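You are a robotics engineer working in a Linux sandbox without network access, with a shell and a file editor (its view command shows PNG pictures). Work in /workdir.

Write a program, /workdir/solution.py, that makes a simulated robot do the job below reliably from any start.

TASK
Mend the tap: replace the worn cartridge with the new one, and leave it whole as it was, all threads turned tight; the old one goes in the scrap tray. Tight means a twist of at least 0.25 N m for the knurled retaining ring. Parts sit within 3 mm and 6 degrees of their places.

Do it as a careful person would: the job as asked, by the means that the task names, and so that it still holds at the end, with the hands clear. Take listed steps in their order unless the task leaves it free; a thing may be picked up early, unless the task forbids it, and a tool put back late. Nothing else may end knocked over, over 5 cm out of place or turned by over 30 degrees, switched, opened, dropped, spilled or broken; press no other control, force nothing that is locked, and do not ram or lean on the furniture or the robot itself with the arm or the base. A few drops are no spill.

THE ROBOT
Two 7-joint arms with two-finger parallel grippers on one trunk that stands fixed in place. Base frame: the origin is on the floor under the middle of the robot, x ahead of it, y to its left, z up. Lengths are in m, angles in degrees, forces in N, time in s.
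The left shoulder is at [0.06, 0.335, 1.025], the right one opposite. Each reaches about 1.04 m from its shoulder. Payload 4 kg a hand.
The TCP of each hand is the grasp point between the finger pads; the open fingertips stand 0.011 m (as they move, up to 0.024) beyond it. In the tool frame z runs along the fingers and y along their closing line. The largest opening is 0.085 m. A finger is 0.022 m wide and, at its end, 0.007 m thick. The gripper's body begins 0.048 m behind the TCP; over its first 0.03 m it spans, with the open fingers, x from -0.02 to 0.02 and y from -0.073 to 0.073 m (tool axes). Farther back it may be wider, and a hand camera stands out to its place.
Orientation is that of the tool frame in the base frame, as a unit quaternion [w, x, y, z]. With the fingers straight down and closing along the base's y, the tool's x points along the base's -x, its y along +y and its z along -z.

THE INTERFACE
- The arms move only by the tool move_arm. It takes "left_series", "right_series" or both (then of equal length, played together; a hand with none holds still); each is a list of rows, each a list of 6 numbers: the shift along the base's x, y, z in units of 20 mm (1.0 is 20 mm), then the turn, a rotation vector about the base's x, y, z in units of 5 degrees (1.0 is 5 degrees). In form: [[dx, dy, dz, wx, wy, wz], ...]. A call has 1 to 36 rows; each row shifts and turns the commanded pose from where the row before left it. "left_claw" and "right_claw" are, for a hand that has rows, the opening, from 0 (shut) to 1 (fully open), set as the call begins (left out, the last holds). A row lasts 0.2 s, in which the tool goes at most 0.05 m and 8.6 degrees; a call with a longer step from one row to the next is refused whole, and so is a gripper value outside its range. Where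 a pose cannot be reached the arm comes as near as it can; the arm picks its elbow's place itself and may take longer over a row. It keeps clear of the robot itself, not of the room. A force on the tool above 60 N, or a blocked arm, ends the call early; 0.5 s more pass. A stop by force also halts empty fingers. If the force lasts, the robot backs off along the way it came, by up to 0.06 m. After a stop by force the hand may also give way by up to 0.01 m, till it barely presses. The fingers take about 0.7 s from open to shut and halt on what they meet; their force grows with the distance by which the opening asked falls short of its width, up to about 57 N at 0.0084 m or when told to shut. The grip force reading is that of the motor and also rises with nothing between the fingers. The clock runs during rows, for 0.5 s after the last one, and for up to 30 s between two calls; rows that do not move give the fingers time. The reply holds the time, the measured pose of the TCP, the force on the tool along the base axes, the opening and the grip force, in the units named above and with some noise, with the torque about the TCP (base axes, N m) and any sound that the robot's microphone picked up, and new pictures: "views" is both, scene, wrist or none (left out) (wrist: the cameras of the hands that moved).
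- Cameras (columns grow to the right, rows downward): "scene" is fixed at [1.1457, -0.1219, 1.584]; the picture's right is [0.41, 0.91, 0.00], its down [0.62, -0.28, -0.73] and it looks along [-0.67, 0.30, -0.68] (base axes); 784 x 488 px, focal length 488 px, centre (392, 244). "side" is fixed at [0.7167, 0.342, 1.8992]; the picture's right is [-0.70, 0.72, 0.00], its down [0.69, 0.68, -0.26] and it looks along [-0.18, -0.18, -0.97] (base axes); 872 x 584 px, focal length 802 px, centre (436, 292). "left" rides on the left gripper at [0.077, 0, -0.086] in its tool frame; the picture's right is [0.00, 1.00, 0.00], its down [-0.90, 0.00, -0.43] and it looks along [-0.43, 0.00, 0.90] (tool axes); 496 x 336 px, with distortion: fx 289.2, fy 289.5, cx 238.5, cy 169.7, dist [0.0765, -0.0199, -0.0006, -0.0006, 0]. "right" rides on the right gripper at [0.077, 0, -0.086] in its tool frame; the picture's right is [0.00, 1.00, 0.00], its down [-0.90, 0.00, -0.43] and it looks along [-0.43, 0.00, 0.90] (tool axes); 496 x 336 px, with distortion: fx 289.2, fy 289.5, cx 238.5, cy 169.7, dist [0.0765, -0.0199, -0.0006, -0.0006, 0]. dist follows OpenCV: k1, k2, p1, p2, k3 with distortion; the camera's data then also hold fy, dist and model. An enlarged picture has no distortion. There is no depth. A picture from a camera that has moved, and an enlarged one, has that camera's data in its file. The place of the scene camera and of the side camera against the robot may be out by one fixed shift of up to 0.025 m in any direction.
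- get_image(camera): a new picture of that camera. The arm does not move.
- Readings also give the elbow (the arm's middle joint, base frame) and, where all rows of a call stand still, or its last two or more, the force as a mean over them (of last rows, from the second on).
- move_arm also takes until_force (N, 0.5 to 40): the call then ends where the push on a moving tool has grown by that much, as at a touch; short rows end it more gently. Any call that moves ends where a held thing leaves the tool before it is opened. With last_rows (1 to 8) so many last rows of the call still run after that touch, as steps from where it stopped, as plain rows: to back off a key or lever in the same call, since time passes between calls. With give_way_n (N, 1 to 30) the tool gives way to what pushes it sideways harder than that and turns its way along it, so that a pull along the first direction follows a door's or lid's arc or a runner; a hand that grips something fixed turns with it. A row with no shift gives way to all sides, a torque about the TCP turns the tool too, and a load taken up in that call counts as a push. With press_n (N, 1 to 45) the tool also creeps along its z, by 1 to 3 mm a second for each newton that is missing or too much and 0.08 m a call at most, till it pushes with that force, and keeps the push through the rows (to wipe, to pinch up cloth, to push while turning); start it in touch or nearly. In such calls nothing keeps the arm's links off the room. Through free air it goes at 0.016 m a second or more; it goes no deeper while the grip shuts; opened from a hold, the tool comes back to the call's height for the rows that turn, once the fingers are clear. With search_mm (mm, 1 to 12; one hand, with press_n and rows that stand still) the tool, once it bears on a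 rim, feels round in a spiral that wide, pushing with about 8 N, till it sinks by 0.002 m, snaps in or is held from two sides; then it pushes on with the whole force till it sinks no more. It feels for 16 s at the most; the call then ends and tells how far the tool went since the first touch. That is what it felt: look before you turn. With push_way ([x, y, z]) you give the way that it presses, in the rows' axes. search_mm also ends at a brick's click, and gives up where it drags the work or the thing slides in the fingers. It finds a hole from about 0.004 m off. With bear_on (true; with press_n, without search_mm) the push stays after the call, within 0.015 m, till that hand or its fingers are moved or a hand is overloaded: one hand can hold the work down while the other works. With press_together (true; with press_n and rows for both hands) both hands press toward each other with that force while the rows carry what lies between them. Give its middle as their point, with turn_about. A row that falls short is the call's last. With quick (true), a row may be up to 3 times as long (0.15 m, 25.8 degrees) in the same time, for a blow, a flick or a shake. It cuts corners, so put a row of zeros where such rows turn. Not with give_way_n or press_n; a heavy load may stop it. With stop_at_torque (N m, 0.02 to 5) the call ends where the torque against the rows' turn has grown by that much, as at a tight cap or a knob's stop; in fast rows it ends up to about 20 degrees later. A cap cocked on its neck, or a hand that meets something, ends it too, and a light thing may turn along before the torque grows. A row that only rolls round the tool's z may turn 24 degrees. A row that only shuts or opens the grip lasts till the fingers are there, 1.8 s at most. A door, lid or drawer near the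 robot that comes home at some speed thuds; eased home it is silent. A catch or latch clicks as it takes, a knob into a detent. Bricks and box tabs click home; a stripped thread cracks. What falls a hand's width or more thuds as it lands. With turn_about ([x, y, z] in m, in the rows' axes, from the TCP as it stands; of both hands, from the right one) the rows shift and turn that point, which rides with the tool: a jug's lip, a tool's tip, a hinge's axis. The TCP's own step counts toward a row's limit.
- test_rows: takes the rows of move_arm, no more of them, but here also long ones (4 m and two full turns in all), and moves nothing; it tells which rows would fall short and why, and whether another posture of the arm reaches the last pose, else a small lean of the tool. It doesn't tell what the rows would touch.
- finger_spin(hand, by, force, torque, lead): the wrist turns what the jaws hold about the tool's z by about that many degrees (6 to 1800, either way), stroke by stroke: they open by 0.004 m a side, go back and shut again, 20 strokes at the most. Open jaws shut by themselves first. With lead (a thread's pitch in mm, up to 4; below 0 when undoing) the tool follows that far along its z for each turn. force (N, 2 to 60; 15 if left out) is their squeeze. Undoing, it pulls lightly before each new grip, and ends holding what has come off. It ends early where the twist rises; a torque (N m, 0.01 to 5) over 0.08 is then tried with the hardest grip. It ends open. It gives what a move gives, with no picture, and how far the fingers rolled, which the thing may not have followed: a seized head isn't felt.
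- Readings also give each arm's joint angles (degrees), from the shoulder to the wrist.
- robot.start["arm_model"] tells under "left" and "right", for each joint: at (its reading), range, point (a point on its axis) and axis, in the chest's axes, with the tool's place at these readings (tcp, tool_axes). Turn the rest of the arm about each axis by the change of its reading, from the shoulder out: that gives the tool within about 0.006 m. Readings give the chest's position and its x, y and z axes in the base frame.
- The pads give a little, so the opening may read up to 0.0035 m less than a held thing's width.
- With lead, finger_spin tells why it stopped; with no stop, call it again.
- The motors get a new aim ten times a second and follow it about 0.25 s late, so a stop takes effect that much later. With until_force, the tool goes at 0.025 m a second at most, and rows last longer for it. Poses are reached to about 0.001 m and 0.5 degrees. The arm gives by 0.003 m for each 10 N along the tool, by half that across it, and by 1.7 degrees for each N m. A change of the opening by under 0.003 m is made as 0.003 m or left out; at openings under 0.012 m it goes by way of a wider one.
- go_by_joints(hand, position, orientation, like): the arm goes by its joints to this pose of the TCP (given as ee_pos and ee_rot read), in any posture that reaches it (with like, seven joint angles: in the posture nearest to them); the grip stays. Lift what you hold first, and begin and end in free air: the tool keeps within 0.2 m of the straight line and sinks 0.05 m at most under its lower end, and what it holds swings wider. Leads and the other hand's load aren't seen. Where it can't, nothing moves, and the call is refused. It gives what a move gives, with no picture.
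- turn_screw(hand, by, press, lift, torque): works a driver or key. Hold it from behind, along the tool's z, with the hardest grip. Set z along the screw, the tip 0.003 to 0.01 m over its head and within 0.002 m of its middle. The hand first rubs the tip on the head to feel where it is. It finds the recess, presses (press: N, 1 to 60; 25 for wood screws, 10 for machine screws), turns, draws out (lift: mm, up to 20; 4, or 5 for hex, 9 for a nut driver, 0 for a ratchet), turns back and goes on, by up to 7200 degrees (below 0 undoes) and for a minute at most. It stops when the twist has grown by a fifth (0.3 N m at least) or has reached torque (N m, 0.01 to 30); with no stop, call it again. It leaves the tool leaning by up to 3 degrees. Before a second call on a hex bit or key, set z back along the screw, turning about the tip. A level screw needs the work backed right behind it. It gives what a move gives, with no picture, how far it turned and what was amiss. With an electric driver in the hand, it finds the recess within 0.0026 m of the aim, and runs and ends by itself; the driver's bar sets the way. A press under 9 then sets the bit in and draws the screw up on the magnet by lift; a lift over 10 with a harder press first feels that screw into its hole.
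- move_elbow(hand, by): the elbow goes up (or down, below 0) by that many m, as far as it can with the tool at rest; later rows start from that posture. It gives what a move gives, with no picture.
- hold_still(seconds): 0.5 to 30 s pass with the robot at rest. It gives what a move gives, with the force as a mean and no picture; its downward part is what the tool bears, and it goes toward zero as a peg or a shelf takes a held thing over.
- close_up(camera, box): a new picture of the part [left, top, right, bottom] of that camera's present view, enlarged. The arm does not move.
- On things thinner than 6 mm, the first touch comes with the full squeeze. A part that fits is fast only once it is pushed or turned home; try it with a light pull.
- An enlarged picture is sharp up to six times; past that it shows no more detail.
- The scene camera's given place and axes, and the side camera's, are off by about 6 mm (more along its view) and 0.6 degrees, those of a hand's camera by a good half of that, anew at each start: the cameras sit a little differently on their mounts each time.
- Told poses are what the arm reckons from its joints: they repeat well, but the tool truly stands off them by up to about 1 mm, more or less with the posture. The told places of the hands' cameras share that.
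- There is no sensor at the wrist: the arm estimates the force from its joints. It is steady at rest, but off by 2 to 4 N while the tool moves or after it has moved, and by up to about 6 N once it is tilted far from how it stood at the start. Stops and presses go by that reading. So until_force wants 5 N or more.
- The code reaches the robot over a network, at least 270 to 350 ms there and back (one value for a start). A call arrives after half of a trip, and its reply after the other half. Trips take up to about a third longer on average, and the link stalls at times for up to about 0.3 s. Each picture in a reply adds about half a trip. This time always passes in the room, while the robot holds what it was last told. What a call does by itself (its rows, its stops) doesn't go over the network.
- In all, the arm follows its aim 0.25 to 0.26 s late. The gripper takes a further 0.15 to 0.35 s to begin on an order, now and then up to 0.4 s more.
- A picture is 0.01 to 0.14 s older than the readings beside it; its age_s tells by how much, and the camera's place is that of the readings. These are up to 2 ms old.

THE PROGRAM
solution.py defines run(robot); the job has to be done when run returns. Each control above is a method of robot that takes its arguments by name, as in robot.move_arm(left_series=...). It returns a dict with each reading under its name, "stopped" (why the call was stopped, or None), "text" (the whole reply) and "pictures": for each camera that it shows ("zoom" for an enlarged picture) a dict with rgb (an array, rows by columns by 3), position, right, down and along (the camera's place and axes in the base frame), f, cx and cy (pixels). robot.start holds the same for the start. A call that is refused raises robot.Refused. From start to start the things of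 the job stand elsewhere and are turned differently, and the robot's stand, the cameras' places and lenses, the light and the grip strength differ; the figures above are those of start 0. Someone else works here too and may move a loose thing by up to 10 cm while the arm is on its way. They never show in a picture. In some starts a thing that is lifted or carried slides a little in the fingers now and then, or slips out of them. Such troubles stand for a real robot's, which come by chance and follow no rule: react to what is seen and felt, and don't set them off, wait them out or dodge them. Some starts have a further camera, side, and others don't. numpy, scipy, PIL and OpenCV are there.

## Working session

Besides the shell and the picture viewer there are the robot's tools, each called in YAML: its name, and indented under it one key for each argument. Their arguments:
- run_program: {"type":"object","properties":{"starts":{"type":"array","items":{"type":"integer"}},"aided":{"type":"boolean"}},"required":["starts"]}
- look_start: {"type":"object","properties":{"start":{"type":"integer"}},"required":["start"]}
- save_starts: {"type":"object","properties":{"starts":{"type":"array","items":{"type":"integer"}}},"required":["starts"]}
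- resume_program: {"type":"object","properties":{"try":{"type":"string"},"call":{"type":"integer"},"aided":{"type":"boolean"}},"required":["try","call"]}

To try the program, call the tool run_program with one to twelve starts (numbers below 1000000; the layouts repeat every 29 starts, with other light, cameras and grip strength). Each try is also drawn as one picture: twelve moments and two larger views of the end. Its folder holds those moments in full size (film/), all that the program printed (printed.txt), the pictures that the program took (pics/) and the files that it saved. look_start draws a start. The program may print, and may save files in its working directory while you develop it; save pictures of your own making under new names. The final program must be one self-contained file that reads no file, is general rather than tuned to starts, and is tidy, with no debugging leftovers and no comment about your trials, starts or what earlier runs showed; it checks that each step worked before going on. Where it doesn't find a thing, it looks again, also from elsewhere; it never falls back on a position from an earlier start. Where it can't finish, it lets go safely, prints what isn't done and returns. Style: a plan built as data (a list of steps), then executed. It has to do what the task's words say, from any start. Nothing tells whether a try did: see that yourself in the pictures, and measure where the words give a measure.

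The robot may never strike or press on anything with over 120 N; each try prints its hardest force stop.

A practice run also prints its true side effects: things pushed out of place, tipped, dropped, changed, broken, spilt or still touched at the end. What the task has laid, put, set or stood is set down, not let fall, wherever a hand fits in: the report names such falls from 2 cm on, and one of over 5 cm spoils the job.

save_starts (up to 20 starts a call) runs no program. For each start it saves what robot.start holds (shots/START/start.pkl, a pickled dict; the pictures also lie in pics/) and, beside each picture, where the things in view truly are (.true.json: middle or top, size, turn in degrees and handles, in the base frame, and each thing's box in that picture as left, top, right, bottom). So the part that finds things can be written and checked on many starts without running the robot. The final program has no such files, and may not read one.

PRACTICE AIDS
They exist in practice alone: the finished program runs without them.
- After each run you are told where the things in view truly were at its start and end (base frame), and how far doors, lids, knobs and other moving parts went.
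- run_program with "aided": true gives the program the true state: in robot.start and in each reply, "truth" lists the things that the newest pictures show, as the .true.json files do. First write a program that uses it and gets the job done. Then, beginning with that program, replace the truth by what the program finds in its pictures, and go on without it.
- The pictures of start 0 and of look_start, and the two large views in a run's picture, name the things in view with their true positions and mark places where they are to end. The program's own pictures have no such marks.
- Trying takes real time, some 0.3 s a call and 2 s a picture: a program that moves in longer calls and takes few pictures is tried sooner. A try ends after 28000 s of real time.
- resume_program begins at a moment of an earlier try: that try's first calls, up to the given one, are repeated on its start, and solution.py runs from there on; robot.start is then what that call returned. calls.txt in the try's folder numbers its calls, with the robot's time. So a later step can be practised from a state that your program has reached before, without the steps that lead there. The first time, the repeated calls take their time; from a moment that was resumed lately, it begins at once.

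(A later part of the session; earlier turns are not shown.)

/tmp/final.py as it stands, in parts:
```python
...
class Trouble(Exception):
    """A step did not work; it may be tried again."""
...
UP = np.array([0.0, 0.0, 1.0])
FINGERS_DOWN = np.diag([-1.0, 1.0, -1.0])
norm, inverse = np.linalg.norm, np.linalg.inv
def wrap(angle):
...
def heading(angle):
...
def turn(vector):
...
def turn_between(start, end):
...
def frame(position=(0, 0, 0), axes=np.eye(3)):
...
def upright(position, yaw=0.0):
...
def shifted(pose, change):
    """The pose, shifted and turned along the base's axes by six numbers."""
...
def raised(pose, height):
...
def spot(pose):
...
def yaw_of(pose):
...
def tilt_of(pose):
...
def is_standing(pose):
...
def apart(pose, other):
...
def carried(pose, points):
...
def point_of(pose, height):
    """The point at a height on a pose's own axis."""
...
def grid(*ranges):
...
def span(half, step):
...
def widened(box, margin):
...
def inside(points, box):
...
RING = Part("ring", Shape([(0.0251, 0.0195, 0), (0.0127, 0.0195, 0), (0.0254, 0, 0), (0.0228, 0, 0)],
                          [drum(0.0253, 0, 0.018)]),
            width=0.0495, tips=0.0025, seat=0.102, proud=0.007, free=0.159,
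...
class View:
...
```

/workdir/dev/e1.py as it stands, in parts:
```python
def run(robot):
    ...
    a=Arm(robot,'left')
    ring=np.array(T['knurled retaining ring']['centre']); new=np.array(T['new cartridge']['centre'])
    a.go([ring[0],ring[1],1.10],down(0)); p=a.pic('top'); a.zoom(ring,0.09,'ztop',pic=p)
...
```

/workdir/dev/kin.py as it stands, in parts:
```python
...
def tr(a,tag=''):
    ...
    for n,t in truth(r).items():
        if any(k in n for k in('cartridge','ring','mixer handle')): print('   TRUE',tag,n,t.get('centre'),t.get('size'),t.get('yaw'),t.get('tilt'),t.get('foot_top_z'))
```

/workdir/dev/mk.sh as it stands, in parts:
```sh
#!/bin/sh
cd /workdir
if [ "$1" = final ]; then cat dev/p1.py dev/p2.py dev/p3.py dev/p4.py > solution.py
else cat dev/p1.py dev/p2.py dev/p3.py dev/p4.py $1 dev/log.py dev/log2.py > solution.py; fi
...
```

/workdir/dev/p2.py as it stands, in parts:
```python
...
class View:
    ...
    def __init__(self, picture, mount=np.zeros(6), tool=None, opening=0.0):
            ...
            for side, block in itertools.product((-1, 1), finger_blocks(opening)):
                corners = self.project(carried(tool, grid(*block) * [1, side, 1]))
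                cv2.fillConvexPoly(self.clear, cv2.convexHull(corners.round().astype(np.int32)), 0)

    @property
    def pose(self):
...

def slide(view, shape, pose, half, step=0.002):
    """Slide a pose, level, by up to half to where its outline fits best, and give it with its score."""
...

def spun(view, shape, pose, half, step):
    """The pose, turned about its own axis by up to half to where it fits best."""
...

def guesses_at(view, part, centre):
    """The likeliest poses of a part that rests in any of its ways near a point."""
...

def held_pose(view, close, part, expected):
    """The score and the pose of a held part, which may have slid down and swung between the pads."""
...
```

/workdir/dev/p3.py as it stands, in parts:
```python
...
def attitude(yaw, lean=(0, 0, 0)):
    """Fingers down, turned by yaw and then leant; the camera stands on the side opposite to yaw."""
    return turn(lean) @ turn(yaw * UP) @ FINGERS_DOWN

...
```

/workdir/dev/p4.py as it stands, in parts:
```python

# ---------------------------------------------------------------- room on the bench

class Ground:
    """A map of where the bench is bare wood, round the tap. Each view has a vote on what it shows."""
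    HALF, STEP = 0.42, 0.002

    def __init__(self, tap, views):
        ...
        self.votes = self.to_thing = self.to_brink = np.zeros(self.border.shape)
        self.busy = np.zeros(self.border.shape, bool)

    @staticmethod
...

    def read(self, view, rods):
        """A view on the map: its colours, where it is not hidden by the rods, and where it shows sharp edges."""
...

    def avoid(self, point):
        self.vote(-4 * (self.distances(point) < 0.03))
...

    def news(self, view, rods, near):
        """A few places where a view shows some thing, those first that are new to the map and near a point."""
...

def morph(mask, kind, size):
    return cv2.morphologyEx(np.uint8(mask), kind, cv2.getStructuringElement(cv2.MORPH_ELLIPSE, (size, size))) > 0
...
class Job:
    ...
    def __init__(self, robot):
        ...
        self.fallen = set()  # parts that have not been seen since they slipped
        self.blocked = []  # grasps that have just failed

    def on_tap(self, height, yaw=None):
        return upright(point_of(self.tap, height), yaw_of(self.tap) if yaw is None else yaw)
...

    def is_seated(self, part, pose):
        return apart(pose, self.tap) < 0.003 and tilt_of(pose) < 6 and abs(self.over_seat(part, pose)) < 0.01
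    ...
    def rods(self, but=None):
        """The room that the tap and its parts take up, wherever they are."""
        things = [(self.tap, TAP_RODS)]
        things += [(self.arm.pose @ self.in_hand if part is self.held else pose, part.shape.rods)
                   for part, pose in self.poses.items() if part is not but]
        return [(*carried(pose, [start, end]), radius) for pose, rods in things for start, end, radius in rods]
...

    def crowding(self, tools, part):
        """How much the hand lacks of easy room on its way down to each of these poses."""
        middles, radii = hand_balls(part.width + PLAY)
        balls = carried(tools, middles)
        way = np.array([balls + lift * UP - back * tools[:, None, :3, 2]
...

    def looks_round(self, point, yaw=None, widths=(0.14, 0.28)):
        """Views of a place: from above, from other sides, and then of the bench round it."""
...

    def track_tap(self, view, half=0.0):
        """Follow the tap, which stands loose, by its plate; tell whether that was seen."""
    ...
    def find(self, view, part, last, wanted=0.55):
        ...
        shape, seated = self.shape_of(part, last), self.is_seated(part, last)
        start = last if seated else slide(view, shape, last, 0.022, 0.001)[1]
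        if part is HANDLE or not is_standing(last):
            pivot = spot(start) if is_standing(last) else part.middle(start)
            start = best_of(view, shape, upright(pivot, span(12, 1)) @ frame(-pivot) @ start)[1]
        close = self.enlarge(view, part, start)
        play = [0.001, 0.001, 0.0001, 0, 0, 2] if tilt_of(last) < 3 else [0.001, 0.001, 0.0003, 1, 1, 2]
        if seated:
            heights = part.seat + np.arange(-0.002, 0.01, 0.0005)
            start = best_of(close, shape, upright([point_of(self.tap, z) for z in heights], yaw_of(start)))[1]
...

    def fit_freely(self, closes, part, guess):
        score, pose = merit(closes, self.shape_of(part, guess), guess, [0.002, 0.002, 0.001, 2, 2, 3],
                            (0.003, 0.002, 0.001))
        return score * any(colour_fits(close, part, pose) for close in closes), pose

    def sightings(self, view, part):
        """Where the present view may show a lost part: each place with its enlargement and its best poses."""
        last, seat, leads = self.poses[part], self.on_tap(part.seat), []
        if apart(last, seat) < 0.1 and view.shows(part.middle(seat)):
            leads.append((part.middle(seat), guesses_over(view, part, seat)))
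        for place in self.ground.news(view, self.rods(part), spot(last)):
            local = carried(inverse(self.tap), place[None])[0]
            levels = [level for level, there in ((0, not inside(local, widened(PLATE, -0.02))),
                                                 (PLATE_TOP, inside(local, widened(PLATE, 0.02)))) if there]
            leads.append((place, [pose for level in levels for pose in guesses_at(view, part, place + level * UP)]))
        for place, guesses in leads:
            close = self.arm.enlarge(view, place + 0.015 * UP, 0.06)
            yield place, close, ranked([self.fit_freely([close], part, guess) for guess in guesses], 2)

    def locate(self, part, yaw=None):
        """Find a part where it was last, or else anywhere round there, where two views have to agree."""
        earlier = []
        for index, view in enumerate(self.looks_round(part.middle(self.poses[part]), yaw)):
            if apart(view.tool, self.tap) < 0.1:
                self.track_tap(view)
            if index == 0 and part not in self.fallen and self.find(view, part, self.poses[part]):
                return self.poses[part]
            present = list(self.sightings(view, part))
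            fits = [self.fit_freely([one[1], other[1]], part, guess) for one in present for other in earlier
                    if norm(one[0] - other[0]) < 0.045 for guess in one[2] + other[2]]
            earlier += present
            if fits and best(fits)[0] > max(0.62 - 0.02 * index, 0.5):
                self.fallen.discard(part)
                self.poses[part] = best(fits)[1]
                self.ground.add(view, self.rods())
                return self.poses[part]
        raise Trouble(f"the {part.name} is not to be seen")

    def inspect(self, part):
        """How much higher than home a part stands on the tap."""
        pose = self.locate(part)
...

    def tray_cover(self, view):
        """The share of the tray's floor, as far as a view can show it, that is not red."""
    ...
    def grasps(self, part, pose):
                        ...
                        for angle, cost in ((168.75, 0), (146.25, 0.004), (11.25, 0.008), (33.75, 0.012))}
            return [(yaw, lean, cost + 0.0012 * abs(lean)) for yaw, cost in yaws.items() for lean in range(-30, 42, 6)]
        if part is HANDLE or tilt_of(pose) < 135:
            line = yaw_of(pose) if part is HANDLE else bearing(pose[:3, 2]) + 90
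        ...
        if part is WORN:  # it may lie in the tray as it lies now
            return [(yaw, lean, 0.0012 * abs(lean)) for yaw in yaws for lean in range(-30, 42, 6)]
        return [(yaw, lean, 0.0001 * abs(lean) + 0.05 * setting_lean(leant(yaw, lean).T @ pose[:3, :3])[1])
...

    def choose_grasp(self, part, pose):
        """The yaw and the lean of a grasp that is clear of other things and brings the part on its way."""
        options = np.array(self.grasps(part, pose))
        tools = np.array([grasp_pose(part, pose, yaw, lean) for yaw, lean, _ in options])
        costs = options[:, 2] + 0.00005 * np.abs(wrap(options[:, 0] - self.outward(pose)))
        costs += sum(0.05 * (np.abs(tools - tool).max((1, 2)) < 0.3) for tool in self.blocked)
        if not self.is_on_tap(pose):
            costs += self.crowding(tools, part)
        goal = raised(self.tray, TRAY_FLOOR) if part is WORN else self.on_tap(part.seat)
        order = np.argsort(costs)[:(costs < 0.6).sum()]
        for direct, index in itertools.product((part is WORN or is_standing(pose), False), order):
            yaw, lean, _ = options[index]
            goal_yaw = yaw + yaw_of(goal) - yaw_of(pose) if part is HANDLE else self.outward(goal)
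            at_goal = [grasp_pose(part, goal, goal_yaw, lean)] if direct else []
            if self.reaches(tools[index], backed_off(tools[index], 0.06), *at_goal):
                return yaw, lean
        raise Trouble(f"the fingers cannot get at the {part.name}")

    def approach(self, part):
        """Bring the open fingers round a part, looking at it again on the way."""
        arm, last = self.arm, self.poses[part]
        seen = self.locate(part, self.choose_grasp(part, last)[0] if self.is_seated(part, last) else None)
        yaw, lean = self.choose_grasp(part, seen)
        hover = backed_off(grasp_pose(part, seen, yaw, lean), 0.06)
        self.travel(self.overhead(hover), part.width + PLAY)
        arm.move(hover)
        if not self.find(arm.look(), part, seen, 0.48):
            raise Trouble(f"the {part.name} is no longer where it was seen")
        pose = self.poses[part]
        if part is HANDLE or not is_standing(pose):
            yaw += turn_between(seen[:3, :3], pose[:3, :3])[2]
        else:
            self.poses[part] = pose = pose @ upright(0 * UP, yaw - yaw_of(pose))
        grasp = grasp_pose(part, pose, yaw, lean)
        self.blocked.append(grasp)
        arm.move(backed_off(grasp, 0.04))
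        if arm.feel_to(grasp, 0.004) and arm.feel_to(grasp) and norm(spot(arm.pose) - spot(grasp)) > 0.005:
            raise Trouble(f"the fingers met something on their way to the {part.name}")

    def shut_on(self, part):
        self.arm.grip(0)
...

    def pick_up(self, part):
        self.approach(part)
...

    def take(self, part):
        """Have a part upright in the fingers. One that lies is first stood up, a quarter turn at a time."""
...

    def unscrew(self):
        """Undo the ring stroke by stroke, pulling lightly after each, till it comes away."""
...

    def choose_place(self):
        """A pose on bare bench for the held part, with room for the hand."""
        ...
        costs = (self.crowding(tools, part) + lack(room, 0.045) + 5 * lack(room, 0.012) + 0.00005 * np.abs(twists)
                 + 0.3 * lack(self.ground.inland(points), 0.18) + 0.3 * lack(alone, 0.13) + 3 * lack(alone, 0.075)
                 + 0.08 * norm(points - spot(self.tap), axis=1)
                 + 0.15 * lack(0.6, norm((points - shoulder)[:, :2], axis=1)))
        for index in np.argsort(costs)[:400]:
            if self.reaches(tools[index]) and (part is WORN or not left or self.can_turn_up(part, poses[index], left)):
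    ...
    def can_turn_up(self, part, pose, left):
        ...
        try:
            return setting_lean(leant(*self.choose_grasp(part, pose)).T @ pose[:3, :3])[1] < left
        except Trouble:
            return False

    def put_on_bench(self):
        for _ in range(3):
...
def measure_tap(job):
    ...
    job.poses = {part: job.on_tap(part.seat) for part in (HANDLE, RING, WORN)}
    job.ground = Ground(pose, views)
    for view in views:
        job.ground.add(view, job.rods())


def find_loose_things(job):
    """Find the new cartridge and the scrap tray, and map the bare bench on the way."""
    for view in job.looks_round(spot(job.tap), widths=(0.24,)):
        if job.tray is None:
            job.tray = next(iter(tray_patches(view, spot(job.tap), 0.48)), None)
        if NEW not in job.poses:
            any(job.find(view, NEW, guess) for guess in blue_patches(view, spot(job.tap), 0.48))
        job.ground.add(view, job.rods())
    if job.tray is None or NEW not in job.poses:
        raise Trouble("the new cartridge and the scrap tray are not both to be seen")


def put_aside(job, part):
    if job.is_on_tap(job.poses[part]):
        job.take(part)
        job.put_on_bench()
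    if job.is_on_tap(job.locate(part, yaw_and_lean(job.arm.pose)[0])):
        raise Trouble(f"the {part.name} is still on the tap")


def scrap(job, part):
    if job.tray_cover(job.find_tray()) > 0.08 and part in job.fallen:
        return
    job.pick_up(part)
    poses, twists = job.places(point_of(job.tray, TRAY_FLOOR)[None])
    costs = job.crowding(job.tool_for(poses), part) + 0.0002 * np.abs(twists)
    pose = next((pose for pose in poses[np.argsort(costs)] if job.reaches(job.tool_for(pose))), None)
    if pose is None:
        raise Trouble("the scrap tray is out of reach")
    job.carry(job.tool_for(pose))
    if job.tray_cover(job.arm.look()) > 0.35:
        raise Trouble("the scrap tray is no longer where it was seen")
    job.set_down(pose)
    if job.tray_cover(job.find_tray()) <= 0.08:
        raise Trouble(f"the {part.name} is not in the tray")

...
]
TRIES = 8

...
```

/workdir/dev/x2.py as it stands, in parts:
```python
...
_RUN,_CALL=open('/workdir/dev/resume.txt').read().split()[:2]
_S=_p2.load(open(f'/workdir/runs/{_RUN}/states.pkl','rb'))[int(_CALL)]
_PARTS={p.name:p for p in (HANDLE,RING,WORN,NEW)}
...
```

```bash
cd /workdir && ls runs | tr '\n' ' '; echo; for r in runs/*/; do if [ -f $r/trace.txt ]; then n=$(grep -c "left the tool" $r/trace.txt); if [ $n -gt 0 ]; then echo "== $r"; grep -B0 -A14 "left the tool" $r/trace.txt | grep -E "left the tool|^# (search|STEP)" | cut -c1-230; fi; fi; done | head -120
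```

```text
002_start0 003_start8 004_start8 005_start8 006_start8 007_start8 008_start8 009_start8 010_start8 011_start8 012_start8 013_start8 014_start8 015_start0 015_start2 016_start0 016_start3 016_start7 016_start9 017_start8 018_start7 019_start7 020_start0 020_start2 021_start0 022_start0 023_start12 023_start7 024_start12 025_start12 026_start12 027_start2 027_start8 028_start0 028_start14 028_start30 028_start32 028_start33 028_start34 029_start35 029_start38 029_start39 029_start40 029_start42 029_start44 030_start45 030_start46 
== runs/019_start7/
43 t102 move_arm series=[0.0, 0.0, 35.2, 0.0, -0.0, 0.0] -> [0.6105, 0.1202, 1.0589] y-148.6 l0.2 F[-0.7, 0.1, -0.3] w0.0019 g2 j3 2 ['stopped in row 3 (left hand): the held thing left the tool; the commanded pose is now the measu
# STEP recover
# STEP put_aside handle
194 t403 move_arm series=[-208.3, -263.0, 0.0, 2.0, 7.8, -65.0] -> [0.7066, 0.2482, 1.0662] y-169.4 l19.2 F[0.8, -0.7, 0.9] w0.0122 g2 j3 64 ['heard: thud', 'stopped in row 7 (left hand): the held thing left the tool; the commande
# STEP recover
# STEP set_on ring
== runs/020_start2/
170 t365 move_arm series=[0.0, 0.0, 30.0, 0.0, 0.0, 0.0] -> [0.5445, -0.0883, 1.0117] y-152.8 l0.2 F[0.4, 0.8, -1.2] w0.0092 g44 j3 -62 ['stopped in row 8 (right hand): the held thing left the tool; the commanded pose is now the m
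# STEP recover
# STEP set_on new cartridge
== runs/021_start0/
45 t106 move_arm series=[-31.8, 116.6, 0.0, -0.1, 0.0, -91.4] -> [0.3602, 0.5192, 1.066] y-146.2 l0.2 F[0.7, -1.6, -0.4] w0.0029 g2 j3 27 ['heard: thud', 'stopped in row 12 (left hand): the held thing left the tool; the commanded 
# STEP recover after call 45
# STEP put_aside handle after call 46
# search handle views 3 126s [0.3427, 0.4323, 0.8827] tilt 177.8 err [-0.3, -1.7, -1.3] true tilt 180 yaw err -0.4 [(0.59, 177, [0.342, 0.417, 0.858]), (0.42, 171, [0.533, 0.398, 0.869]), (0.41, 176, [0.535, 0.391, 0.859])]
== runs/022_start0/
287 t742 move_arm series=[0.0, 0.0, 134.5, 0.0, 0.0, 0.0] -> [0.3445, 0.593, 1.0652] y-163.6 l0.1 F[-0.2, -0.3, -0.6] w0.0000 g42 j3 -6 ['heard: thud', 'stopped in row 6 (left hand): the held thing left the tool; the commanded pos
# STEP recover after call 287
# STEP set_on handle after call 288
== runs/023_start12/
135 t306 move_arm series=[103.7, -131.1, 0.0, 0.2, 2.0, -11.5] -> [0.6995, 0.2436, 1.0637] y173.0 l16.8 F[-0.5, 0.3, -0.6] w0.0000 g39 j3 3 ['heard: thud', 'stopped in row 6 (left hand): the held thing left the tool; the commanded
# STEP recover after call 135
# STEP scrap worn cartridge after call 136
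188 t400 move_arm series=[-32.3, 49.1, 0.0, -1.2, 3.8, 4.6] -> [0.7219, 0.5699, 1.0651] y-160.9 l12.1 F[1.6, -0.6, -0.5] w0.0000 g34 j3 6 ['heard: thud', 'stopped in row 4 (left hand): the held thing left the tool; the commanded p
# STEP recover after call 188
# STEP scrap worn cartridge after call 189
272 t539 move_arm series=[0.0, 0.0, 137.2, -0.0, -0.0, 0.0] -> [0.5287, 0.4995, 1.0246] y-120.8 l0.1 F[0.0, 0.8, -0.2] w0.0399 g0 j3 14 ['stopped in row 4 (left hand): the held thing left the tool; the commanded pose is now the me
# STEP recover after call 272
# STEP set_on ring after call 274
== runs/023_start7/
45 t103 move_arm series=[0.0, 0.0, 35.7, 0.0, 0.0, 0.0] -> [0.6111, 0.1201, 1.0666] y-148.0 l0.2 F[1.9, -0.4, -1.2] w0.0285 g0 j3 2 ['stopped in row 4 (left hand): the held thing left the tool; the commanded pose is now the measur
# STEP recover after call 45
# STEP put_aside handle after call 46
129 t300 move_arm series=[0.0, 0.0, 52.4, 0.0, 0.0, 0.0] -> [0.6112, 0.1218, 1.0591] y-101.0 l0.3 F[1.0, -0.4, 0.4] w0.0289 g2 j3 71 ['stopped in row 5 (left hand): the held thing left the tool; the commanded pose is now the measu
# STEP recover after call 129
# STEP put_aside ring after call 130
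== runs/028_start30/
105 t256 move_arm series=[26.1, 138.2, -50.0, 0.0, -0.0, -36.0] -> [0.6376, 0.3763, 0.9883] y-175.8 l0.4 F[0.8, -0.6, -0.5] Tz0.16 w0.0400 g0 j3 55 ['heard: thud', 'stopped in row 9 (left hand): the held thing left the tool; the c
# STEP recover after call 105
# STEP put_aside ring after call 108
== runs/029_start38/
104 t237 move_arm series=[0.0, 0.0, 36.0, 0.0, 0.0, 0.0] -> [0.6451, -0.2306, 1.0005] y-70.0 l0.5 F[0.9, -0.2, 1.4] Tz0.04 w0.0400 g0 j3 -72 ['stopped in row 9 (right hand): the held thing left the tool; the commanded pose is now 
# STEP recover after call 104
# STEP put_aside ring after call 106
249 t496 move_arm series=[0.0, 0.0, 114.8, 0.0, 0.0, 0.0] -> [0.7026, -0.3796, 0.9455] y150.5 l18.2 F[0.5, -0.8, 0.5] Tz0.10 w0.0000 g34 j3 -4 ['stopped in row 5 (right hand): the held thing left the tool; the commanded pose is no
# STEP recover after call 249
# STEP set_on new cartridge after call 252
== runs/029_start39/
238 t485 move_arm series=[0.0, 0.0, 165.7, 0.0, 0.0, 0.0] -> [0.641, -0.3382, 0.9533] y92.7 l34.0 F[-0.6, 0.6, 0.4] Tz-0.01 w0.0000 g44 j3 8 ['stopped in row 7 (right hand): the held thing left the tool; the commanded pose is now 
# STEP recover after call 238
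# STEP set_on new cartridge after call 241
658 t1096 move_arm series=[0.0, 0.0, 83.8, 0.0, 0.0, 0.0] -> [0.6388, -0.3282, 0.9253] y178.1 l1.8 F[-1.3, 1.1, 1.2] Tz0.11 w0.0399 g0 j3 0 ['stopped in row 5 (right hand): the held thing left the tool; the commanded pose is now t
# STEP recover after call 658
# STEP stand_clear after call 661
```

```bash
cd /workdir && cp dev/p2.py dev/old/p2_before_search.py && cp dev/p4.py dev/old/p4_before_search.py && cp dev/p3.py dev/old/p3_before_search.py && python - <<'EOF'
import re
def sub(s, old, new, count=1):
    assert s.count(old) >= 1, old
    assert count != 1 or s.count(old) == 1, (s.count(old), old)
    return s.replace(old, new)
def between(s, a, b, new):
    i = s.index(a); j = s.index(b, i)
    return s[:i] + new + s[j:]

s = open('dev/p2.py').read()
s = sub(s, '''                corners = self.project(carried(tool, grid(*block) * [1, side, 1]))
                cv2.fillConvexPoly(self.clear, cv2.convexHull(corners.round().astype(np.int32)), 0)

''', '''                self.blank(carried(tool, grid(*block) * [1, side, 1]))

    def blank(self, corners):
        """Leave out what lies behind a thing with these corners."""
        cv2.fillConvexPoly(self.clear, cv2.convexHull(self.project(corners).round().astype(np.int32)), 0)

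''')
s = between(s, 'def slide(view', 'def spun(', '''def slide(views, shape, pose, half, step=0.002):
    """Slide a pose, level, by up to half to where its outline fits best, and give it with its score."""
    shifts, scores = grid(span(half, step), span(half, step), [0]), 0
    for view in views:
        points, tangents, _ = seen_outline(view, shape, pose)
        points = carried(pose, points[::2])
        pixels, normals = np.float32(view.normals(points, tangents[::2] @ pose[:3, :3].T))
        moves = np.float32(view.project(points.mean(0) + shifts) - view.project(points.mean(0)))
        scores += agreement(view, pixels + moves[:, None], normals) / len(views)
    return scores.max(), frame(shifts[scores.argmax()]) @ pose


''')
s = between(s, 'def guesses_at(', 'def held_pose(', '''def guesses_at(views, part, centre):
    """The likeliest poses of a part that rests in any of its ways near a point."""
    for roll, pitch in ((0, 0), *part.falls):
        pose = part.resting(turn([0, pitch, 0]) @ turn([roll, 0, 0]))
        sectors = np.arange(0, 360, 6).reshape(6, -1) if part is HANDLE or roll == 90 else [[0]]
        yield from ranked([best([slide(views, part.shape, upright(centre, yaw) @ pose, 0.024) for yaw in yaws])
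                           for yaws in sectors], 3)


def guesses_over(views, part, seat):
    """The likeliest poses of a part that is caught on the tap, higher than its seat or askew."""
    poses = shifted(seat, grid([0], [0], np.arange(0, 0.04, 0.004), span(20, 10), span(20, 10), [0]))
    for pose in ranked([slide(views, part.sunk, pose, 0.008, 0.001) for pose in poses], 3):
        yield spun(views[0], part.sunk, pose, 180, 3)


''')
open('dev/p2.py', 'w').write(s)

s = open('dev/p4.py').read()
# ---- Ground
s = sub(s, '''        self.busy = np.zeros(self.border.shape, bool)
''', '')
s = between(s, '    def read(self, view, rods):', '    def avoid(', '''    def hidden(self, view, rods, height=0.0):
        """The cells that the rods hide from a view, with a margin."""
        points = self.points.reshape(-1, 3) + height * UP
        return morph(Shape(rods=rods).hides(points, spot(view.pose)).reshape(self.border.shape), cv2.MORPH_DILATE, 9)

    def add(self, view, rods):
        _, rgb, known = view.from_above(self.centre, self.HALF, self.STEP)
        known = morph(known, cv2.MORPH_ERODE, 9) & ~self.hidden(view, rods)
        rgb = cv2.GaussianBlur(cv2.morphologyEx(rgb, cv2.MORPH_CLOSE, np.ones((3, 3))), (0, 0), 0.8)
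        sharp = norm(np.gradient(np.log(rgb[..., 2] + 10)), axis=0) > 0.11
        yellow, glare = self.yellowness(rgb) - self.wood, rgb[..., 1] > 235
        thing = morph(sharp | (yellow > 0.15) | (yellow < -0.09) & ~glare, cv2.MORPH_CLOSE, 7)
        self.vote(known * np.where(thing, -1.1, np.where(glare, 0.3, 1.0)))

''')
s = between(s, '    def news(self', 'def morph(', '''    def slopes(self, view, rods):
        """How the colours slope in a view, at the height of a lying part; where it shows, and where rods hide it."""
        _, rgb, known = view.from_above(self.centre + LYING * UP, self.HALF, self.STEP)
        slopes = np.dstack(np.gradient(cv2.GaussianBlur(np.log(rgb + 10), (0, 0), 0.8), axis=(0, 1)))
        hidden = self.hidden(view, rods, LYING)
        return slopes * ~hidden[..., None], morph(known, cv2.MORPH_ERODE, 7), hidden

    def changes(self, views, rods, old_views, old_rods):
        """For each cell, the share of the views that show something new there, against old ones from their poses."""
        changed, shown = 0, 0.3
        for view, old_view in zip(views, old_views):
            (now, known, hidden), (then, was_known, _) = self.slopes(view, rods), self.slopes(old_view, old_rods)
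            known &= was_known & ~hidden
            new = norm(now - then, axis=2) > 0.14 + 0.4 * cv2.dilate(norm(then, axis=2), np.ones((3, 3)))
            changed, shown = changed + morph(new & known, cv2.MORPH_CLOSE, 9) * known, shown + known
        return changed / shown

    def news(self, changes, near):
        """The places on the bench that have changed most, those near a point first."""
        heat = cv2.GaussianBlur(changes * (self.to_brink > 0), (0, 0), 0.012 / self.STEP)
        weight = np.exp(-self.distances(near) / 0.5)
        for _ in range(4):
            cell = np.unravel_index((heat * weight).argmax(), heat.shape)
            if heat[cell] > 0.12:
                yield self.points[cell]
            heat[self.distances(self.points[cell]) < 0.05] = 0


''')
s = sub(s, '''# ---------------------------------------------------------------- room on the bench

class Ground:''', '''# ---------------------------------------------------------------- room on the bench

LYING = 0.015  # about how high over the bench the middle of a fallen part is


class Ground:''')
# ---- Job state
s = sub(s, '''        self.blocked = []  # grasps that have just failed
''', '''        self.blocked = []  # grasps that have just failed
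        self.old_views, self.old_rods = [], []  # the bench as it was before the work began
''')
s = sub(s, '''    def is_seated(self, part, pose):''', '''    def is_in_tray(self, part, pose):
        middle = carried(inverse(self.tray), part.middle(pose)[None])[0]
        return inside(middle, widened(TRAY, -0.008)) and middle[2] < 0.045

    def is_seated(self, part, pose):''')
s = sub(s, '''    def crowding(self, tools, part):
        """How much the hand lacks of easy room on its way down to each of these poses."""
        middles, radii = hand_balls(part.width + PLAY)
''', '''    def crowding(self, tools, part, opening=None):
        """How much the hand lacks of easy room among all else but a part, on its way down to each of these poses."""
        middles, radii = hand_balls(part.width + PLAY if opening is None else opening)
''')
s = between(s, '    def looks_round(', '    def track_tap(', '''    def looks_round(self, point):
        """Views of a place from above, and then of the bench round it."""
        for twist, way in enumerate([None, *range(0, 360, 60)]):
            place = point if way is None else point + 0.23 * heading(yaw_of(self.tap) + way)
            if way is None or 0.3 < norm((place - self.arm.linkage.shoulder)[:2]) < 0.9:
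                yield self.look_at(place, self.outward(frame(place)) + 40 * (twist % 3 - 1), TRAVEL + 0.06)

    def past_tap(self, view):
        """A view without the tall things in it, which hide parts that lie on the bench."""
        corners = np.concatenate([heading(np.arange(0, 360, 30)), [UP, -UP]])
        for start, end, radius in self.rods():
            points = np.linspace(start, end, 12)
            points = points[points[:, 2] > self.bench + 0.072]
            if len(points):
                view.blank((points[:, None] + radius * corners).reshape(-1, 3))
        return view

''')
s = sub(s, '''        start = last if seated else slide(view, shape, last, 0.022, 0.001)[1]
''', '''        start = last if seated else slide([view], shape, last, 0.022, 0.001)[1]
''')
s = sub(s, '''        close = self.enlarge(view, part, start)
        play = [0.001''', '''        close = self.enlarge(view, part, start)
        if not self.is_on_tap(last):
            self.past_tap(close)
        play = [0.001''')
s = between(s, '    def fit_freely(', '    def inspect(', '''    def fit_freely(self, closes, part, guess):
        score, pose = merit(closes, self.shape_of(part, guess), guess, [0.002, 0.002, 0.001, 3, 3, 3],
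                            (0.003, 0.002, 0.001))
        return score * any(colour_fits(close, part, pose) for close in closes), pose

    def close_looks(self, point):
        """Views of a point from three sides, and their enlargements."""
        views, closes = [], []
        for twist in (-100, 0, 100):
            views.append(self.look_at(point, self.outward(frame(point)) + twist, TRAVEL + 0.015, -15))
            closes.append(self.arm.enlarge(views[-1], point, 0.06))
        return views, closes

    def make_out_on_tap(self, part):
        """The score and the pose of a part, if it is caught on the tap."""
        views, closes = self.close_looks(part.middle(self.on_tap(part.seat + 0.01)))
        self.track_tap(views[1])
        guesses = guesses_over(views, part, self.on_tap(part.seat))
        return best([self.fit_freely(closes, part, guess) for guess in guesses])

    def make_out(self, part, place, changes):
        """The score and the pose of a part, if it is what has changed at a place."""
        views, closes = ([self.past_tap(view) for view in kind] for kind in self.close_looks(place + LYING * UP))
        levels = [0] + [level for pose, box, level in ((self.tap, PLATE, PLATE_TOP), (self.tray, TRAY, TRAY_FLOOR))
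                        if inside(carried(inverse(pose), place[None])[0], widened(box, 0.02))]
        fits = [self.fit_freely(closes, part, guess) for level in levels
                for guess in guesses_at(views, part, place + level * UP)]
        return best([(score * min(changes[self.ground.cells(carried(pose, part.shape.points))].mean() / 0.5, 1), pose)
                     for score, pose in fits])

    def search(self, part):
        """Ever more fits of a lost part: on the tap, and then wherever the bench is not as it was."""
        last, views = self.poses[part], []
        if apart(last, self.tap) < 0.1:
            yield self.make_out_on_tap(part)
        for old in self.old_views:
            self.travel(old.tool, FULL_OPENING)
            views.append(self.arm.look())
        changes = self.ground.changes(views, self.rods(part), self.old_views, self.old_rods)
        for place in self.ground.news(changes, spot(last)):
            yield self.make_out(part, place, changes)

    def locate(self, part, yaw=None):
        """Find a part where it was last, or else search for it."""
        last = self.poses[part]
        if part not in self.fallen:
            view = self.look_at(np.r_[part.middle(last)[:2], self.bench], self.outward(last) if yaw is None else yaw)
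            if apart(view.tool, self.tap) < 0.1:
                self.track_tap(view)
            if self.find(view, part, self.poses[part]):
                return self.poses[part]
        self.fallen.add(part)
        score, pose = 0, None
        for fit in self.search(part):
            score, pose = best([(score, pose), fit])
            if score > 0.62:
                break
        if score < 0.38:
            raise Trouble(f"the {part.name} is not to be seen")
        self.fallen.discard(part)
        self.poses[part] = pose
        return pose

''')
s = sub(s, '''        """The room that the tap and its parts take up, wherever they are."""
        things = [(self.tap, TAP_RODS)]
        things += [(self.arm.pose @ self.in_hand if part is self.held else pose, part.shape.rods)
                   for part, pose in self.poses.items() if part is not but]''', '''        """The room that the tap and its parts take up, wherever they are known to be."""
        things = [(self.tap, TAP_RODS)]
        things += [(self.arm.pose @ self.in_hand if part is self.held else pose, part.shape.rods)
                   for part, pose in self.poses.items() if part is not but and part not in self.fallen]''')
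# ---- grasps
s = sub(s, '''            return [(yaw, lean, cost + 0.0012 * abs(lean)) for yaw, cost in yaws.items() for lean in range(-30, 42, 6)]
''', '''            return [(yaw, lean, cost + 0.0012 * abs(lean)) for yaw, cost in yaws.items() for lean in range(-36, 55, 6)]
''')
s = sub(s, '''for yaw in yaws for lean in range(-30, 42, 6)]''', '''for yaw in yaws for lean in range(-36, 55, 6)]''')
s = between(s, '    def choose_grasp(', '    def pick_up(', '''    def choose_grasp(self, part, pose):
        """The yaw and the lean of a grasp that is clear of other things and brings the part on its way, or None."""
        options = np.array(self.grasps(part, pose))
        tools = np.array([grasp_pose(part, pose, yaw, lean) for yaw, lean, _ in options])
        costs = options[:, 2] + 0.00005 * np.abs(wrap(options[:, 0] - self.outward(pose)))
        costs += 0.05 * np.abs(tools[:, :3, 1] @ pose[:3, 2])
        costs += sum(0.05 * (np.abs(tools - tool).max((1, 2)) < 0.3) for tool in self.blocked)
        if not self.is_on_tap(pose):
            costs += self.crowding(tools, part)
        goal = raised(self.tray, TRAY_FLOOR) if part is WORN else self.on_tap(part.seat)
        order = np.argsort(costs)[:(costs < 0.35).sum()]
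        for direct, index in itertools.product((part is WORN or is_standing(pose), False), order):
            yaw, lean, _ = options[index]
            goal_yaw = yaw + yaw_of(goal) - yaw_of(pose) if part is HANDLE else self.outward(goal)
            at_goal = [grasp_pose(part, goal, goal_yaw, lean)] if direct else []
            if (self.reaches(tools[index], backed_off(tools[index], 0.06), *at_goal)
                    and not (direct and costs[index] > costs[order[0]] + 0.06)):
                return yaw, lean
        return None

    def shoves(self, part, pose, length):
        """Where the shut fingers can begin and end a push on a part, the best pushes first."""
        way, twist, side, lean = grid(range(0, 360, 20), (-90, -45, 0, 45, 90), range(0, 360, 45), (5, 25, 40)).T
        middle, ahead = part.middle(pose), heading(way)
        behind = ((carried(pose, part.shape.points) - middle) @ ahead.T).min(0) - 0.024
        tips = np.r_[middle[:2], part.lowest(pose) + 0.01] + behind[:, None] * ahead
        axes = attitude(self.outward(pose) + twist, lean[:, None] * heading(side))
        starts = frame(tips - fingertips(0) * axes[:, :, 2], axes)
        ends = frame(length * ahead) @ starts
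        path = middle + np.multiply.outer(np.linspace(0.25, 1, 4) * (length - 0.012), ahead)
        gaps = np.min([distance_to_rod(path, start, end) - radius for start, end, radius in self.rods(part)], 0)
        costs = (self.crowding(starts, None, 0) + self.crowding(ends, part, 0) + 0.0003 * lean
                 + 10 * lack(gaps, 0.022).mean(0) + 3 * lack(self.ground.room(path), 0.03).mean(0)
                 + lack(gaps[-1], 0.09) + 3 * self.remoteness(path[-1]))
        costs += sum(0.1 * (np.abs(starts - tool).max((1, 2)) < 0.5) for tool in self.blocked)
        return [(starts[index], ends[index]) for index in np.argsort(costs)[:(costs < 0.9).sum()]]

    def shove(self, part):
        """Push a part that the fingers cannot get round toward open bench."""
        arm = self.arm
        start, end = next((push for push in self.shoves(part, self.poses[part], 0.06) if self.reaches(*push)),
                          (None, None))
        if start is None or self.is_on_tap(self.poses[part]):
            self.blocked.clear()
            raise Trouble(f"the fingers cannot get at the {part.name}")
        self.blocked.append(start)
        self.travel(self.overhead(backed_off(start, 0.06)), 0)
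        arm.move(backed_off(start, 0.06))
        if arm.feel_to(start, 0.004) and arm.feel_to(start):
            arm.shift(0.003)
        if arm.pose[2, 3] > start[2, 3] + 0.018:
            raise Trouble(f"the fingers met something on their way behind the {part.name}")
        self.fallen.add(part)
        arm.feel_to(raised(end, arm.pose[2, 3] - end[2, 3]), 0.004)
        arm.move(frame((spot(start) - spot(end)) / 6) @ arm.aim, pace=0.005)
        arm.move(backed_off(arm.aim, 0.04), pace=0.012)
        self.blocked.clear()

    def find_grasp(self, part):
        """Look at a part and choose how to take it; if there is no way, or two have failed, push it clear first."""
        for _ in range(4):
            last = self.poses[part]
            self.locate(part, self.choose_grasp(part, last)[0] if self.is_seated(part, last) else None)
            choice = self.choose_grasp(part, self.poses[part])
            if choice is not None and (len(self.blocked) < 2 or self.is_on_tap(self.poses[part])):
                return choice
            self.shove(part)
        raise Trouble(f"the {part.name} cannot be pushed clear")

    def approach(self, part):
        """Bring the open fingers round a part, looking at it again on the way."""
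        arm, (yaw, lean), seen = self.arm, self.find_grasp(part), self.poses[part]
        hover = backed_off(grasp_pose(part, seen, yaw, lean), 0.06)
        self.travel(self.overhead(hover), part.width + PLAY)
        arm.move(hover)
        self.blocked.append(grasp_pose(part, seen, yaw, lean))
        if not self.find(arm.look(), part, seen, 0.42):
            raise Trouble(f"the {part.name} is no longer where it was seen")
        pose = self.poses[part]
        if part is HANDLE or not is_standing(pose):
            yaw += turn_between(seen[:3, :3], pose[:3, :3])[2]
        else:
            self.poses[part] = pose = pose @ upright(0 * UP, yaw - yaw_of(pose))
        grasp = grasp_pose(part, pose, yaw, lean)
        arm.move(backed_off(grasp, 0.04))
        if arm.feel_to(grasp, 0.004) and arm.feel_to(grasp) and norm(spot(arm.pose) - spot(grasp)) > 0.005:
            raise Trouble(f"the fingers met something on their way to the {part.name}")

    def shut_on(self, part):
        """Grip a part; the pads bring it to their middle and square it."""
        self.arm.grip(0)
        if abs(self.arm.opening - part.width) > 0.003:
            raise Trouble(f"the fingers have missed the {part.name}")
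        self.blocked.clear()
        pad = frame((fingertips(part.width) - 0.007) * UP)
        in_pads = inverse(self.arm.pose @ pad) @ self.poses[part]
        axis = in_pads[:3, 2]
        self.in_hand = pad @ frame(axes=turn(np.degrees(np.cross(axis, axis * [1, 0, 1])))) @ in_pads
        self.in_hand[1, 3] = 0

''')
s = between(s, '    def take(self', '    def unscrew(', '''    def take(self, part, goal):
        """Have a part in the fingers so that it can go to a goal. One that lies is first stood up on the bench."""
        for _ in range(6):
            self.pick_up(part)
            tool = self.tool_for(goal)
            if is_standing(self.poses[part]) and tilt_of(tool) > 140 and self.reaches(tool):
                return
            self.put_on_bench()
        raise Trouble(f"the {part.name} cannot be stood up")

''')
s = sub(s, '''    def choose_place(self):''', '''    def remoteness(self, points):
        """How much each point is too near the bench's edge, or too far from the tap and the arm."""
        reach = norm((points - self.arm.linkage.shoulder)[:, :2], axis=1)
        return (0.3 * lack(self.ground.inland(points), 0.18) + 0.08 * norm(points - spot(self.tap), axis=1)
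                + 0.15 * lack(0.6, reach))

    def choose_place(self):''')
s = sub(s, '''                 + 0.3 * lack(self.ground.inland(points), 0.18) + 0.3 * lack(alone, 0.13) + 3 * lack(alone, 0.075)
                 + 0.08 * norm(points - spot(self.tap), axis=1)
                 + 0.15 * lack(0.6, norm((points - shoulder)[:, :2], axis=1)))
''', '''                 + 0.3 * lack(alone, 0.13) + 3 * lack(alone, 0.075) + self.remoteness(points))
''')
s = between(s, '''        try:
            return setting_lean(leant(*self.choose_grasp''', '    def put_on_bench(', '''        choice = self.choose_grasp(part, pose)
        return choice is not None and setting_lean(leant(*choice).T @ pose[:3, :3])[1] < left

''')
# ---- steps
s = sub(s, '''    job.ground = Ground(pose, views)
    for view in views:
        job.ground.add(view, job.rods())
''', '''    job.ground, job.old_views = Ground(pose, views), views
''')
s = between(s, 'def find_loose_things(', '    poses, twists = job.places(point_of(job.tray', '''def find_loose_things(job):
    """Find the new cartridge and the scrap tray, and map the bare bench."""
    views = []
    for view in job.looks_round(spot(job.tap)):
        views.append(view)
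        if job.tray is None:
            job.tray = next(iter(tray_patches(view, spot(job.tap), 0.48)), None)
        if NEW not in job.poses:
            any(job.find(view, NEW, guess) for guess in blue_patches(view, spot(job.tap), 0.48))
    if job.tray is None or NEW not in job.poses:
        raise Trouble("the new cartridge and the scrap tray are not both to be seen")
    job.old_views, job.old_rods = job.old_views + views, job.rods()
    for view in job.old_views:
        job.ground.add(view, job.old_rods)


def put_aside(job, part):
    for _ in range(4):
        job.pick_up(part)
        job.put_on_bench()
        pose = job.locate(part, yaw_and_lean(job.arm.pose)[0])
        if is_standing(pose) and not job.is_on_tap(pose):
            return
    raise Trouble(f"the {part.name} does not stand on the bench")


def scrap(job, part):
    job.find_tray()
    if not job.is_seated(part, job.poses[part]):
        pose = job.locate(part)
        if job.is_in_tray(part, pose) and (job.blocked or job.choose_grasp(part, pose) is None):
            job.blocked.clear()
            return
    job.pick_up(part)
''')
s = sub(s, '''    job.take(part)
    line_up(job, part, yaw)''', '''    job.take(part, job.on_tap(part.seat, yaw))
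    line_up(job, part, yaw)''')
s = sub(s, 'TRIES = 8', 'TRIES = 12')
open('dev/p4.py', 'w').write(s)

s = open('dev/p3.py').read()
s = sub(s, 'return turn(lean) @ turn(yaw * UP) @ FINGERS_DOWN', 'return turn(lean) @ turn(np.multiply.outer(yaw, UP)) @ FINGERS_DOWN')
open('dev/p3.py', 'w').write(s)
EOF
sh dev/mk.sh final
```

```text
unused local corners in rectangle
unused local pose in errors
unused local pose in guesses_at
unused local pad in held_pose
unused local slides in held_pose
unused local yaw in go
unused local way in crowding
unused local closes in make_out_on_tap
unused local views in make_out
unused local closes in make_out
unused local top in measure_tap
unused local middle in measure_tap
unused globals ['run']
unused methods []
long lines []
```

```bash
cd /workdir && python - <<'EOF'
def sub(s, old, new):
    assert s.count(old) == 1, (s.count(old), old)
    return s.replace(old, new)
s = open('dev/p4.py').read()
s = sub(s, '''    def past_tap(self, view):
        """A view without the tall things in it, which hide parts that lie on the bench."""''', '''    def past_tap(self, view, part):
        """A view without the tall things in it, which may hide a part on the bench."""''')
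s = sub(s, '''        for start, end, radius in self.rods():
            points = np.linspace(start, end, 12)''', '''        for start, end, radius in self.rods(part):
            points = np.linspace(start, end, 12)''')
s = sub(s, '''        start = last if seated else slide([view], shape, last, 0.022, 0.001)[1]
''', '''        if not self.is_on_tap(last):
            self.past_tap(view, part)
        start = last if seated else slide([view], shape, last, 0.022, 0.001)[1]
''')
s = sub(s, "            self.past_tap(close)\n", "            self.past_tap(close, part)\n")
s = sub(s, '''        views, closes = ([self.past_tap(view) for view in kind] for kind in self.close_looks(place + LYING * UP))
''', '''        views, closes = self.close_looks(place + LYING * UP)
        for view in views + closes:
            self.past_tap(view, part)
''')
s = sub(s, '''        """A view without the tall things in it, which may hide a part on the bench."""''', '''        """Leave the tall things out of a view: they may hide some of a part on the bench."""''')
s = sub(s, '''.reshape(-1, 3))
        return view
''', '''.reshape(-1, 3))
''')
s = s.replace('past_tap', 'blank_tap')
open('dev/p4.py', 'w').write(s)
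EOF
cat > dev/log2.py <<'EOF'
_NM={'handle':'mixer handle','ring':'knurled retaining ring','worn cartridge':'worn cartridge','new cartridge':'new cartridge'}
_CEN={'handle':(0.021,0,0.017),'ring':(0,0,0.0098),'worn cartridge':(0,0,0.035),'new cartridge':(0,0,0.035)}
def _cmp(part,pose):
    if pose is None: return 'None'
    t=_TRUE.get(_NM[part.name]); s='%s tilt %.1f'%(np.round(spot(pose),4).tolist(),tilt_of(pose))
    if t: s+=' err %s true tilt %d'%(np.round((carried(pose,[_CEN[part.name]])[0]-t['centre'])*1000,1).tolist(),t['tilt'])+(' yaw err %.1f'%wrap(yaw_of(pose)-t['yaw']-180) if part is HANDLE else '')
    return s
_print=print
def print(*a):
    say(*a)
    if not str(a[0]).startswith('done'): _print(*a)
def _wrap(o,n,f):
    g=getattr(o,n) if o else globals()[n]
    def w(*a,**k):
        r=g(*a,**k); f(r,*a,**k); return r
    setattr(o,n,w) if o else globals().__setitem__(n,w)
def _uv(j,p): return np.round(carried(inverse(j.tap),[p])[0],3).tolist()
def _state(job):
    return _pk.loads(_pk.dumps(dict(mount=job.arm.mount,tap=job.tap,tray=job.tray,poses={p.name:x for p,x in job.poses.items()},arm=job.arm.name,step=_TAG[0],sounds=job.arm.sounds,homes=job.homes,fallen=[p.name for p in job.fallen],blocked=job.blocked,old_rods=job.old_rods,pic=len(_LOG),call=job.robot.n,ground=dict(vars(job.ground),points=None,to_thing=None,to_brink=None,votes=job.ground.votes.astype('f2')))))
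_M=[]; _C=[]; _SE=[]
_wrap(None,'merit',lambda r,*a:_M.append(round(float(r[0]),2)))
def _ms():
    o=str(_M[-1:]); _M.clear(); return o
_wrap(Job,'find',lambda r,j,v,part,*a:say('pin ' if a[1:] else 'find',part.name,_ms(),_cmp(part,j.poses[part] if r else None),('over seat %.1f'%(1000*j.over_seat(part,j.poses[part])) if r and j.is_on_tap(j.poses[part]) else '')))
_wrap(Job,'fit_freely',lambda r,j,vs,part,g:_C.append((round(float(r[0]),2),int(tilt_of(r[1])),np.round(part.middle(r[1]),3).tolist())))
def _mo(name):
    g=getattr(Job,name)
    def w(j,part,*a):
        _C.clear(); t=_tm.time(); st=_state(j); r=g(j,part,*a); out=[]
        for c in sorted(_C,key=lambda c:-c[0]):
            if not any(abs(c[1]-o[1])<30 and norm(np.subtract(c[2],o[2]))<0.01 for o in out): out.append(c)
        say(name,part.name,'at',_uv(j,a[0])[:2] if a else '','%.2f'%r[0],'%.0fs'%(_tm.time()-t),_cmp(part,r[1]),[o[:2] for o in out[:3]])
        _SE.append(dict(st,kind=name,part=part.name,place=a[0] if a else None,changes=a[1].astype('f2') if a else None,result=r,truth=dict(_TRUE))); _pk.dump(_SE,open('searches.pkl','wb'))
        return r
    setattr(Job,name,w)
_mo('make_out'); _mo('make_out_on_tap')
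_wrap(Ground,'changes',lambda r,g,*a:cv2.imwrite('my_changes_%d.png'%len(_LOG),np.dstack([r*255,r*255,np.maximum(r*255,(g.to_thing==0)*70)]).astype(np.uint8)))
_wrap(None,'held_pose',lambda r,v,c,part,e:say('held',part.name,'q %.2f'%r[0],_cmp(part,r[1]),'vs expected',np.round((spot(r[1])-spot(e))@v.tool[:3,:3]*1000,1).tolist()))
_wrap(Job,'track_tap',lambda r,j,*a:say('tap',r,np.round(spot(j.on_tap(0.11)),4).tolist(),round(yaw_of(j.tap),1)))
_wrap(Job,'choose_grasp',lambda r,j,part,pose:pose is j.poses[part] and not j.is_on_tap(pose) and (say('choice',part.name,_uv(j,part.middle(pose)),'twist %.0f lean %d'%(wrap(r[0]-j.outward(pose)),r[1]),'crowd %.3f'%j.crowding(grasp_pose(part,pose,*r)[None],part)[0]) if r else say('choice',part.name,_uv(j,part.middle(pose)),'NONE')))
_wrap(Job,'shove',lambda r,j,part:say('SHOVED',part.name))
_NP=[0]
def _pl(r,j):
    m=j.held.middle(r)
    say('place',j.held.name,_uv(j,m),'tilt %.0f inland %.3f reach %.2f room %.3f crowd %.3f'%(tilt_of(r),j.ground.inland(m),norm((m-j.arm.linkage.shoulder)[:2]),j.ground.room(m),j.crowding(j.tool_for(r)[None],j.held)[0]))
_wrap(Job,'choose_place',_pl)
_at=attempt; _OLD=[0]
def attempt(job,action,*d):
    _TAG[0]=action.__name__+(' '+d[0].name if d and isinstance(d[0],Part) else '')
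    if job.ground is not None:
        _ST[job.robot.n]=_state(job); _pk.dump(_ST,open('states.pkl','wb'))
        if _OLD[0]!=len(job.old_views):
            _OLD[0]=len(job.old_views); _pk.dump([(v.picture,v.tool) for v in job.old_views],open('old.pkl','wb'))
    say('STEP',_TAG[0],'after call',job.robot.n); r=_at(job,action,*d)
    if action.__name__=='measure_tap':
        t=_TRUE.get('knurled retaining ring'); say('mount',np.round(job.arm.mount*[1e3,1e3,1e3,1,1,1],2).tolist(),'tap',np.round(spot(job.on_tap(0.112)),4).tolist(),'tilt %.2f'%tilt_of(job.tap),t and t['centre'])
    return r
_ST={}
def _rt(r,j,a,b,lean):
    _NP[0]+=1; say('route',_NP[0],np.round(r,3).tolist(),'lean %.0f'%lean)
    b=j.ground.to_thing>0
    im=np.dstack([b*120+(j.ground.to_brink>0)*100,np.clip(j.ground.to_thing*2500,0,255),b*120]).astype(np.uint8); px=lambda p:tuple(int(x) for x in ((p-j.ground.points[0,0])/j.ground.STEP)[1::-1])
    cv2.circle(im,px(r[2]),12,(0,0,255)); cv2.polylines(im,[np.array([px(p) for p in r])],False,(0,0,255))
    for p in r: cv2.putText(im,'%d'%round(p[2]*1000),px(p),0,0.35,(255,255,255))
    cv2.imwrite('my_ground_%d.png'%_NP[0],im)
_wrap(Job,'route',_rt)
_wrap(Job,'tray_cover',lambda r,j,v:say('tray cover %.3f'%r,np.round(spot(j.tray),3).tolist()))
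EOF
cat > dev/rs.py <<'EOF'


# ---- resume harness (practice only)
import pickle as _p2
_RUN,_CALL=open('/workdir/dev/resume.txt').read().split()[:2]
_S=_p2.load(open(f'/workdir/runs/{_RUN}/states.pkl','rb'))[int(_CALL)]
_PARTS={p.name:p for p in (HANDLE,RING,WORN,NEW)}
_init=Job.__init__
def _resumed(j,robot):
    _init(j,robot); robot.n=int(_CALL)
    j.arm=[a for a in j.arms if a.name==_S['arm']][0]; j.arm.mount[:]=_S['mount']; j.arm.sounds=list(_S['sounds'])
    j.homes=dict(_S.get('homes',{}))
    j.tap,j.tray=_S['tap'],_S['tray']; j.poses={_PARTS[n]:x for n,x in _S['poses'].items()}
    g=j.ground=Ground.__new__(Ground); vars(g).update(_S['ground']); j.bench=g.centre[2]
    side=span(g.HALF,g.STEP); g.points=(g.centre+grid(side,side,[0])).reshape(len(side),len(side),3)
    g.votes=g.votes.astype('f8'); g.vote(0); j.fallen={_PARTS[n] for n in _S.get('fallen',[])}
    j.blocked=list(_S['blocked']); j.old_rods=_S['old_rods']
    j.old_views=[View(p,j.arm.mount,t,0.085) for p,t in _p2.load(open(f'/workdir/runs/{_RUN}/old.pkl','rb'))]
Job.__init__=_resumed
_names=[s[1].__name__+(' '+s[2].name if len(s)>2 else '') for s in PLAN]
PLAN[:]=PLAN[_names.index(_S['step']):]
EOF
sh dev/mk.sh dev/x3.py | tail -3; df -h /workdir | tail -1; nproc
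```

```text
unused globals ['run']
unused methods []
long lines []
/dev/vda        252G  3.4G   78G   5% /
2
```

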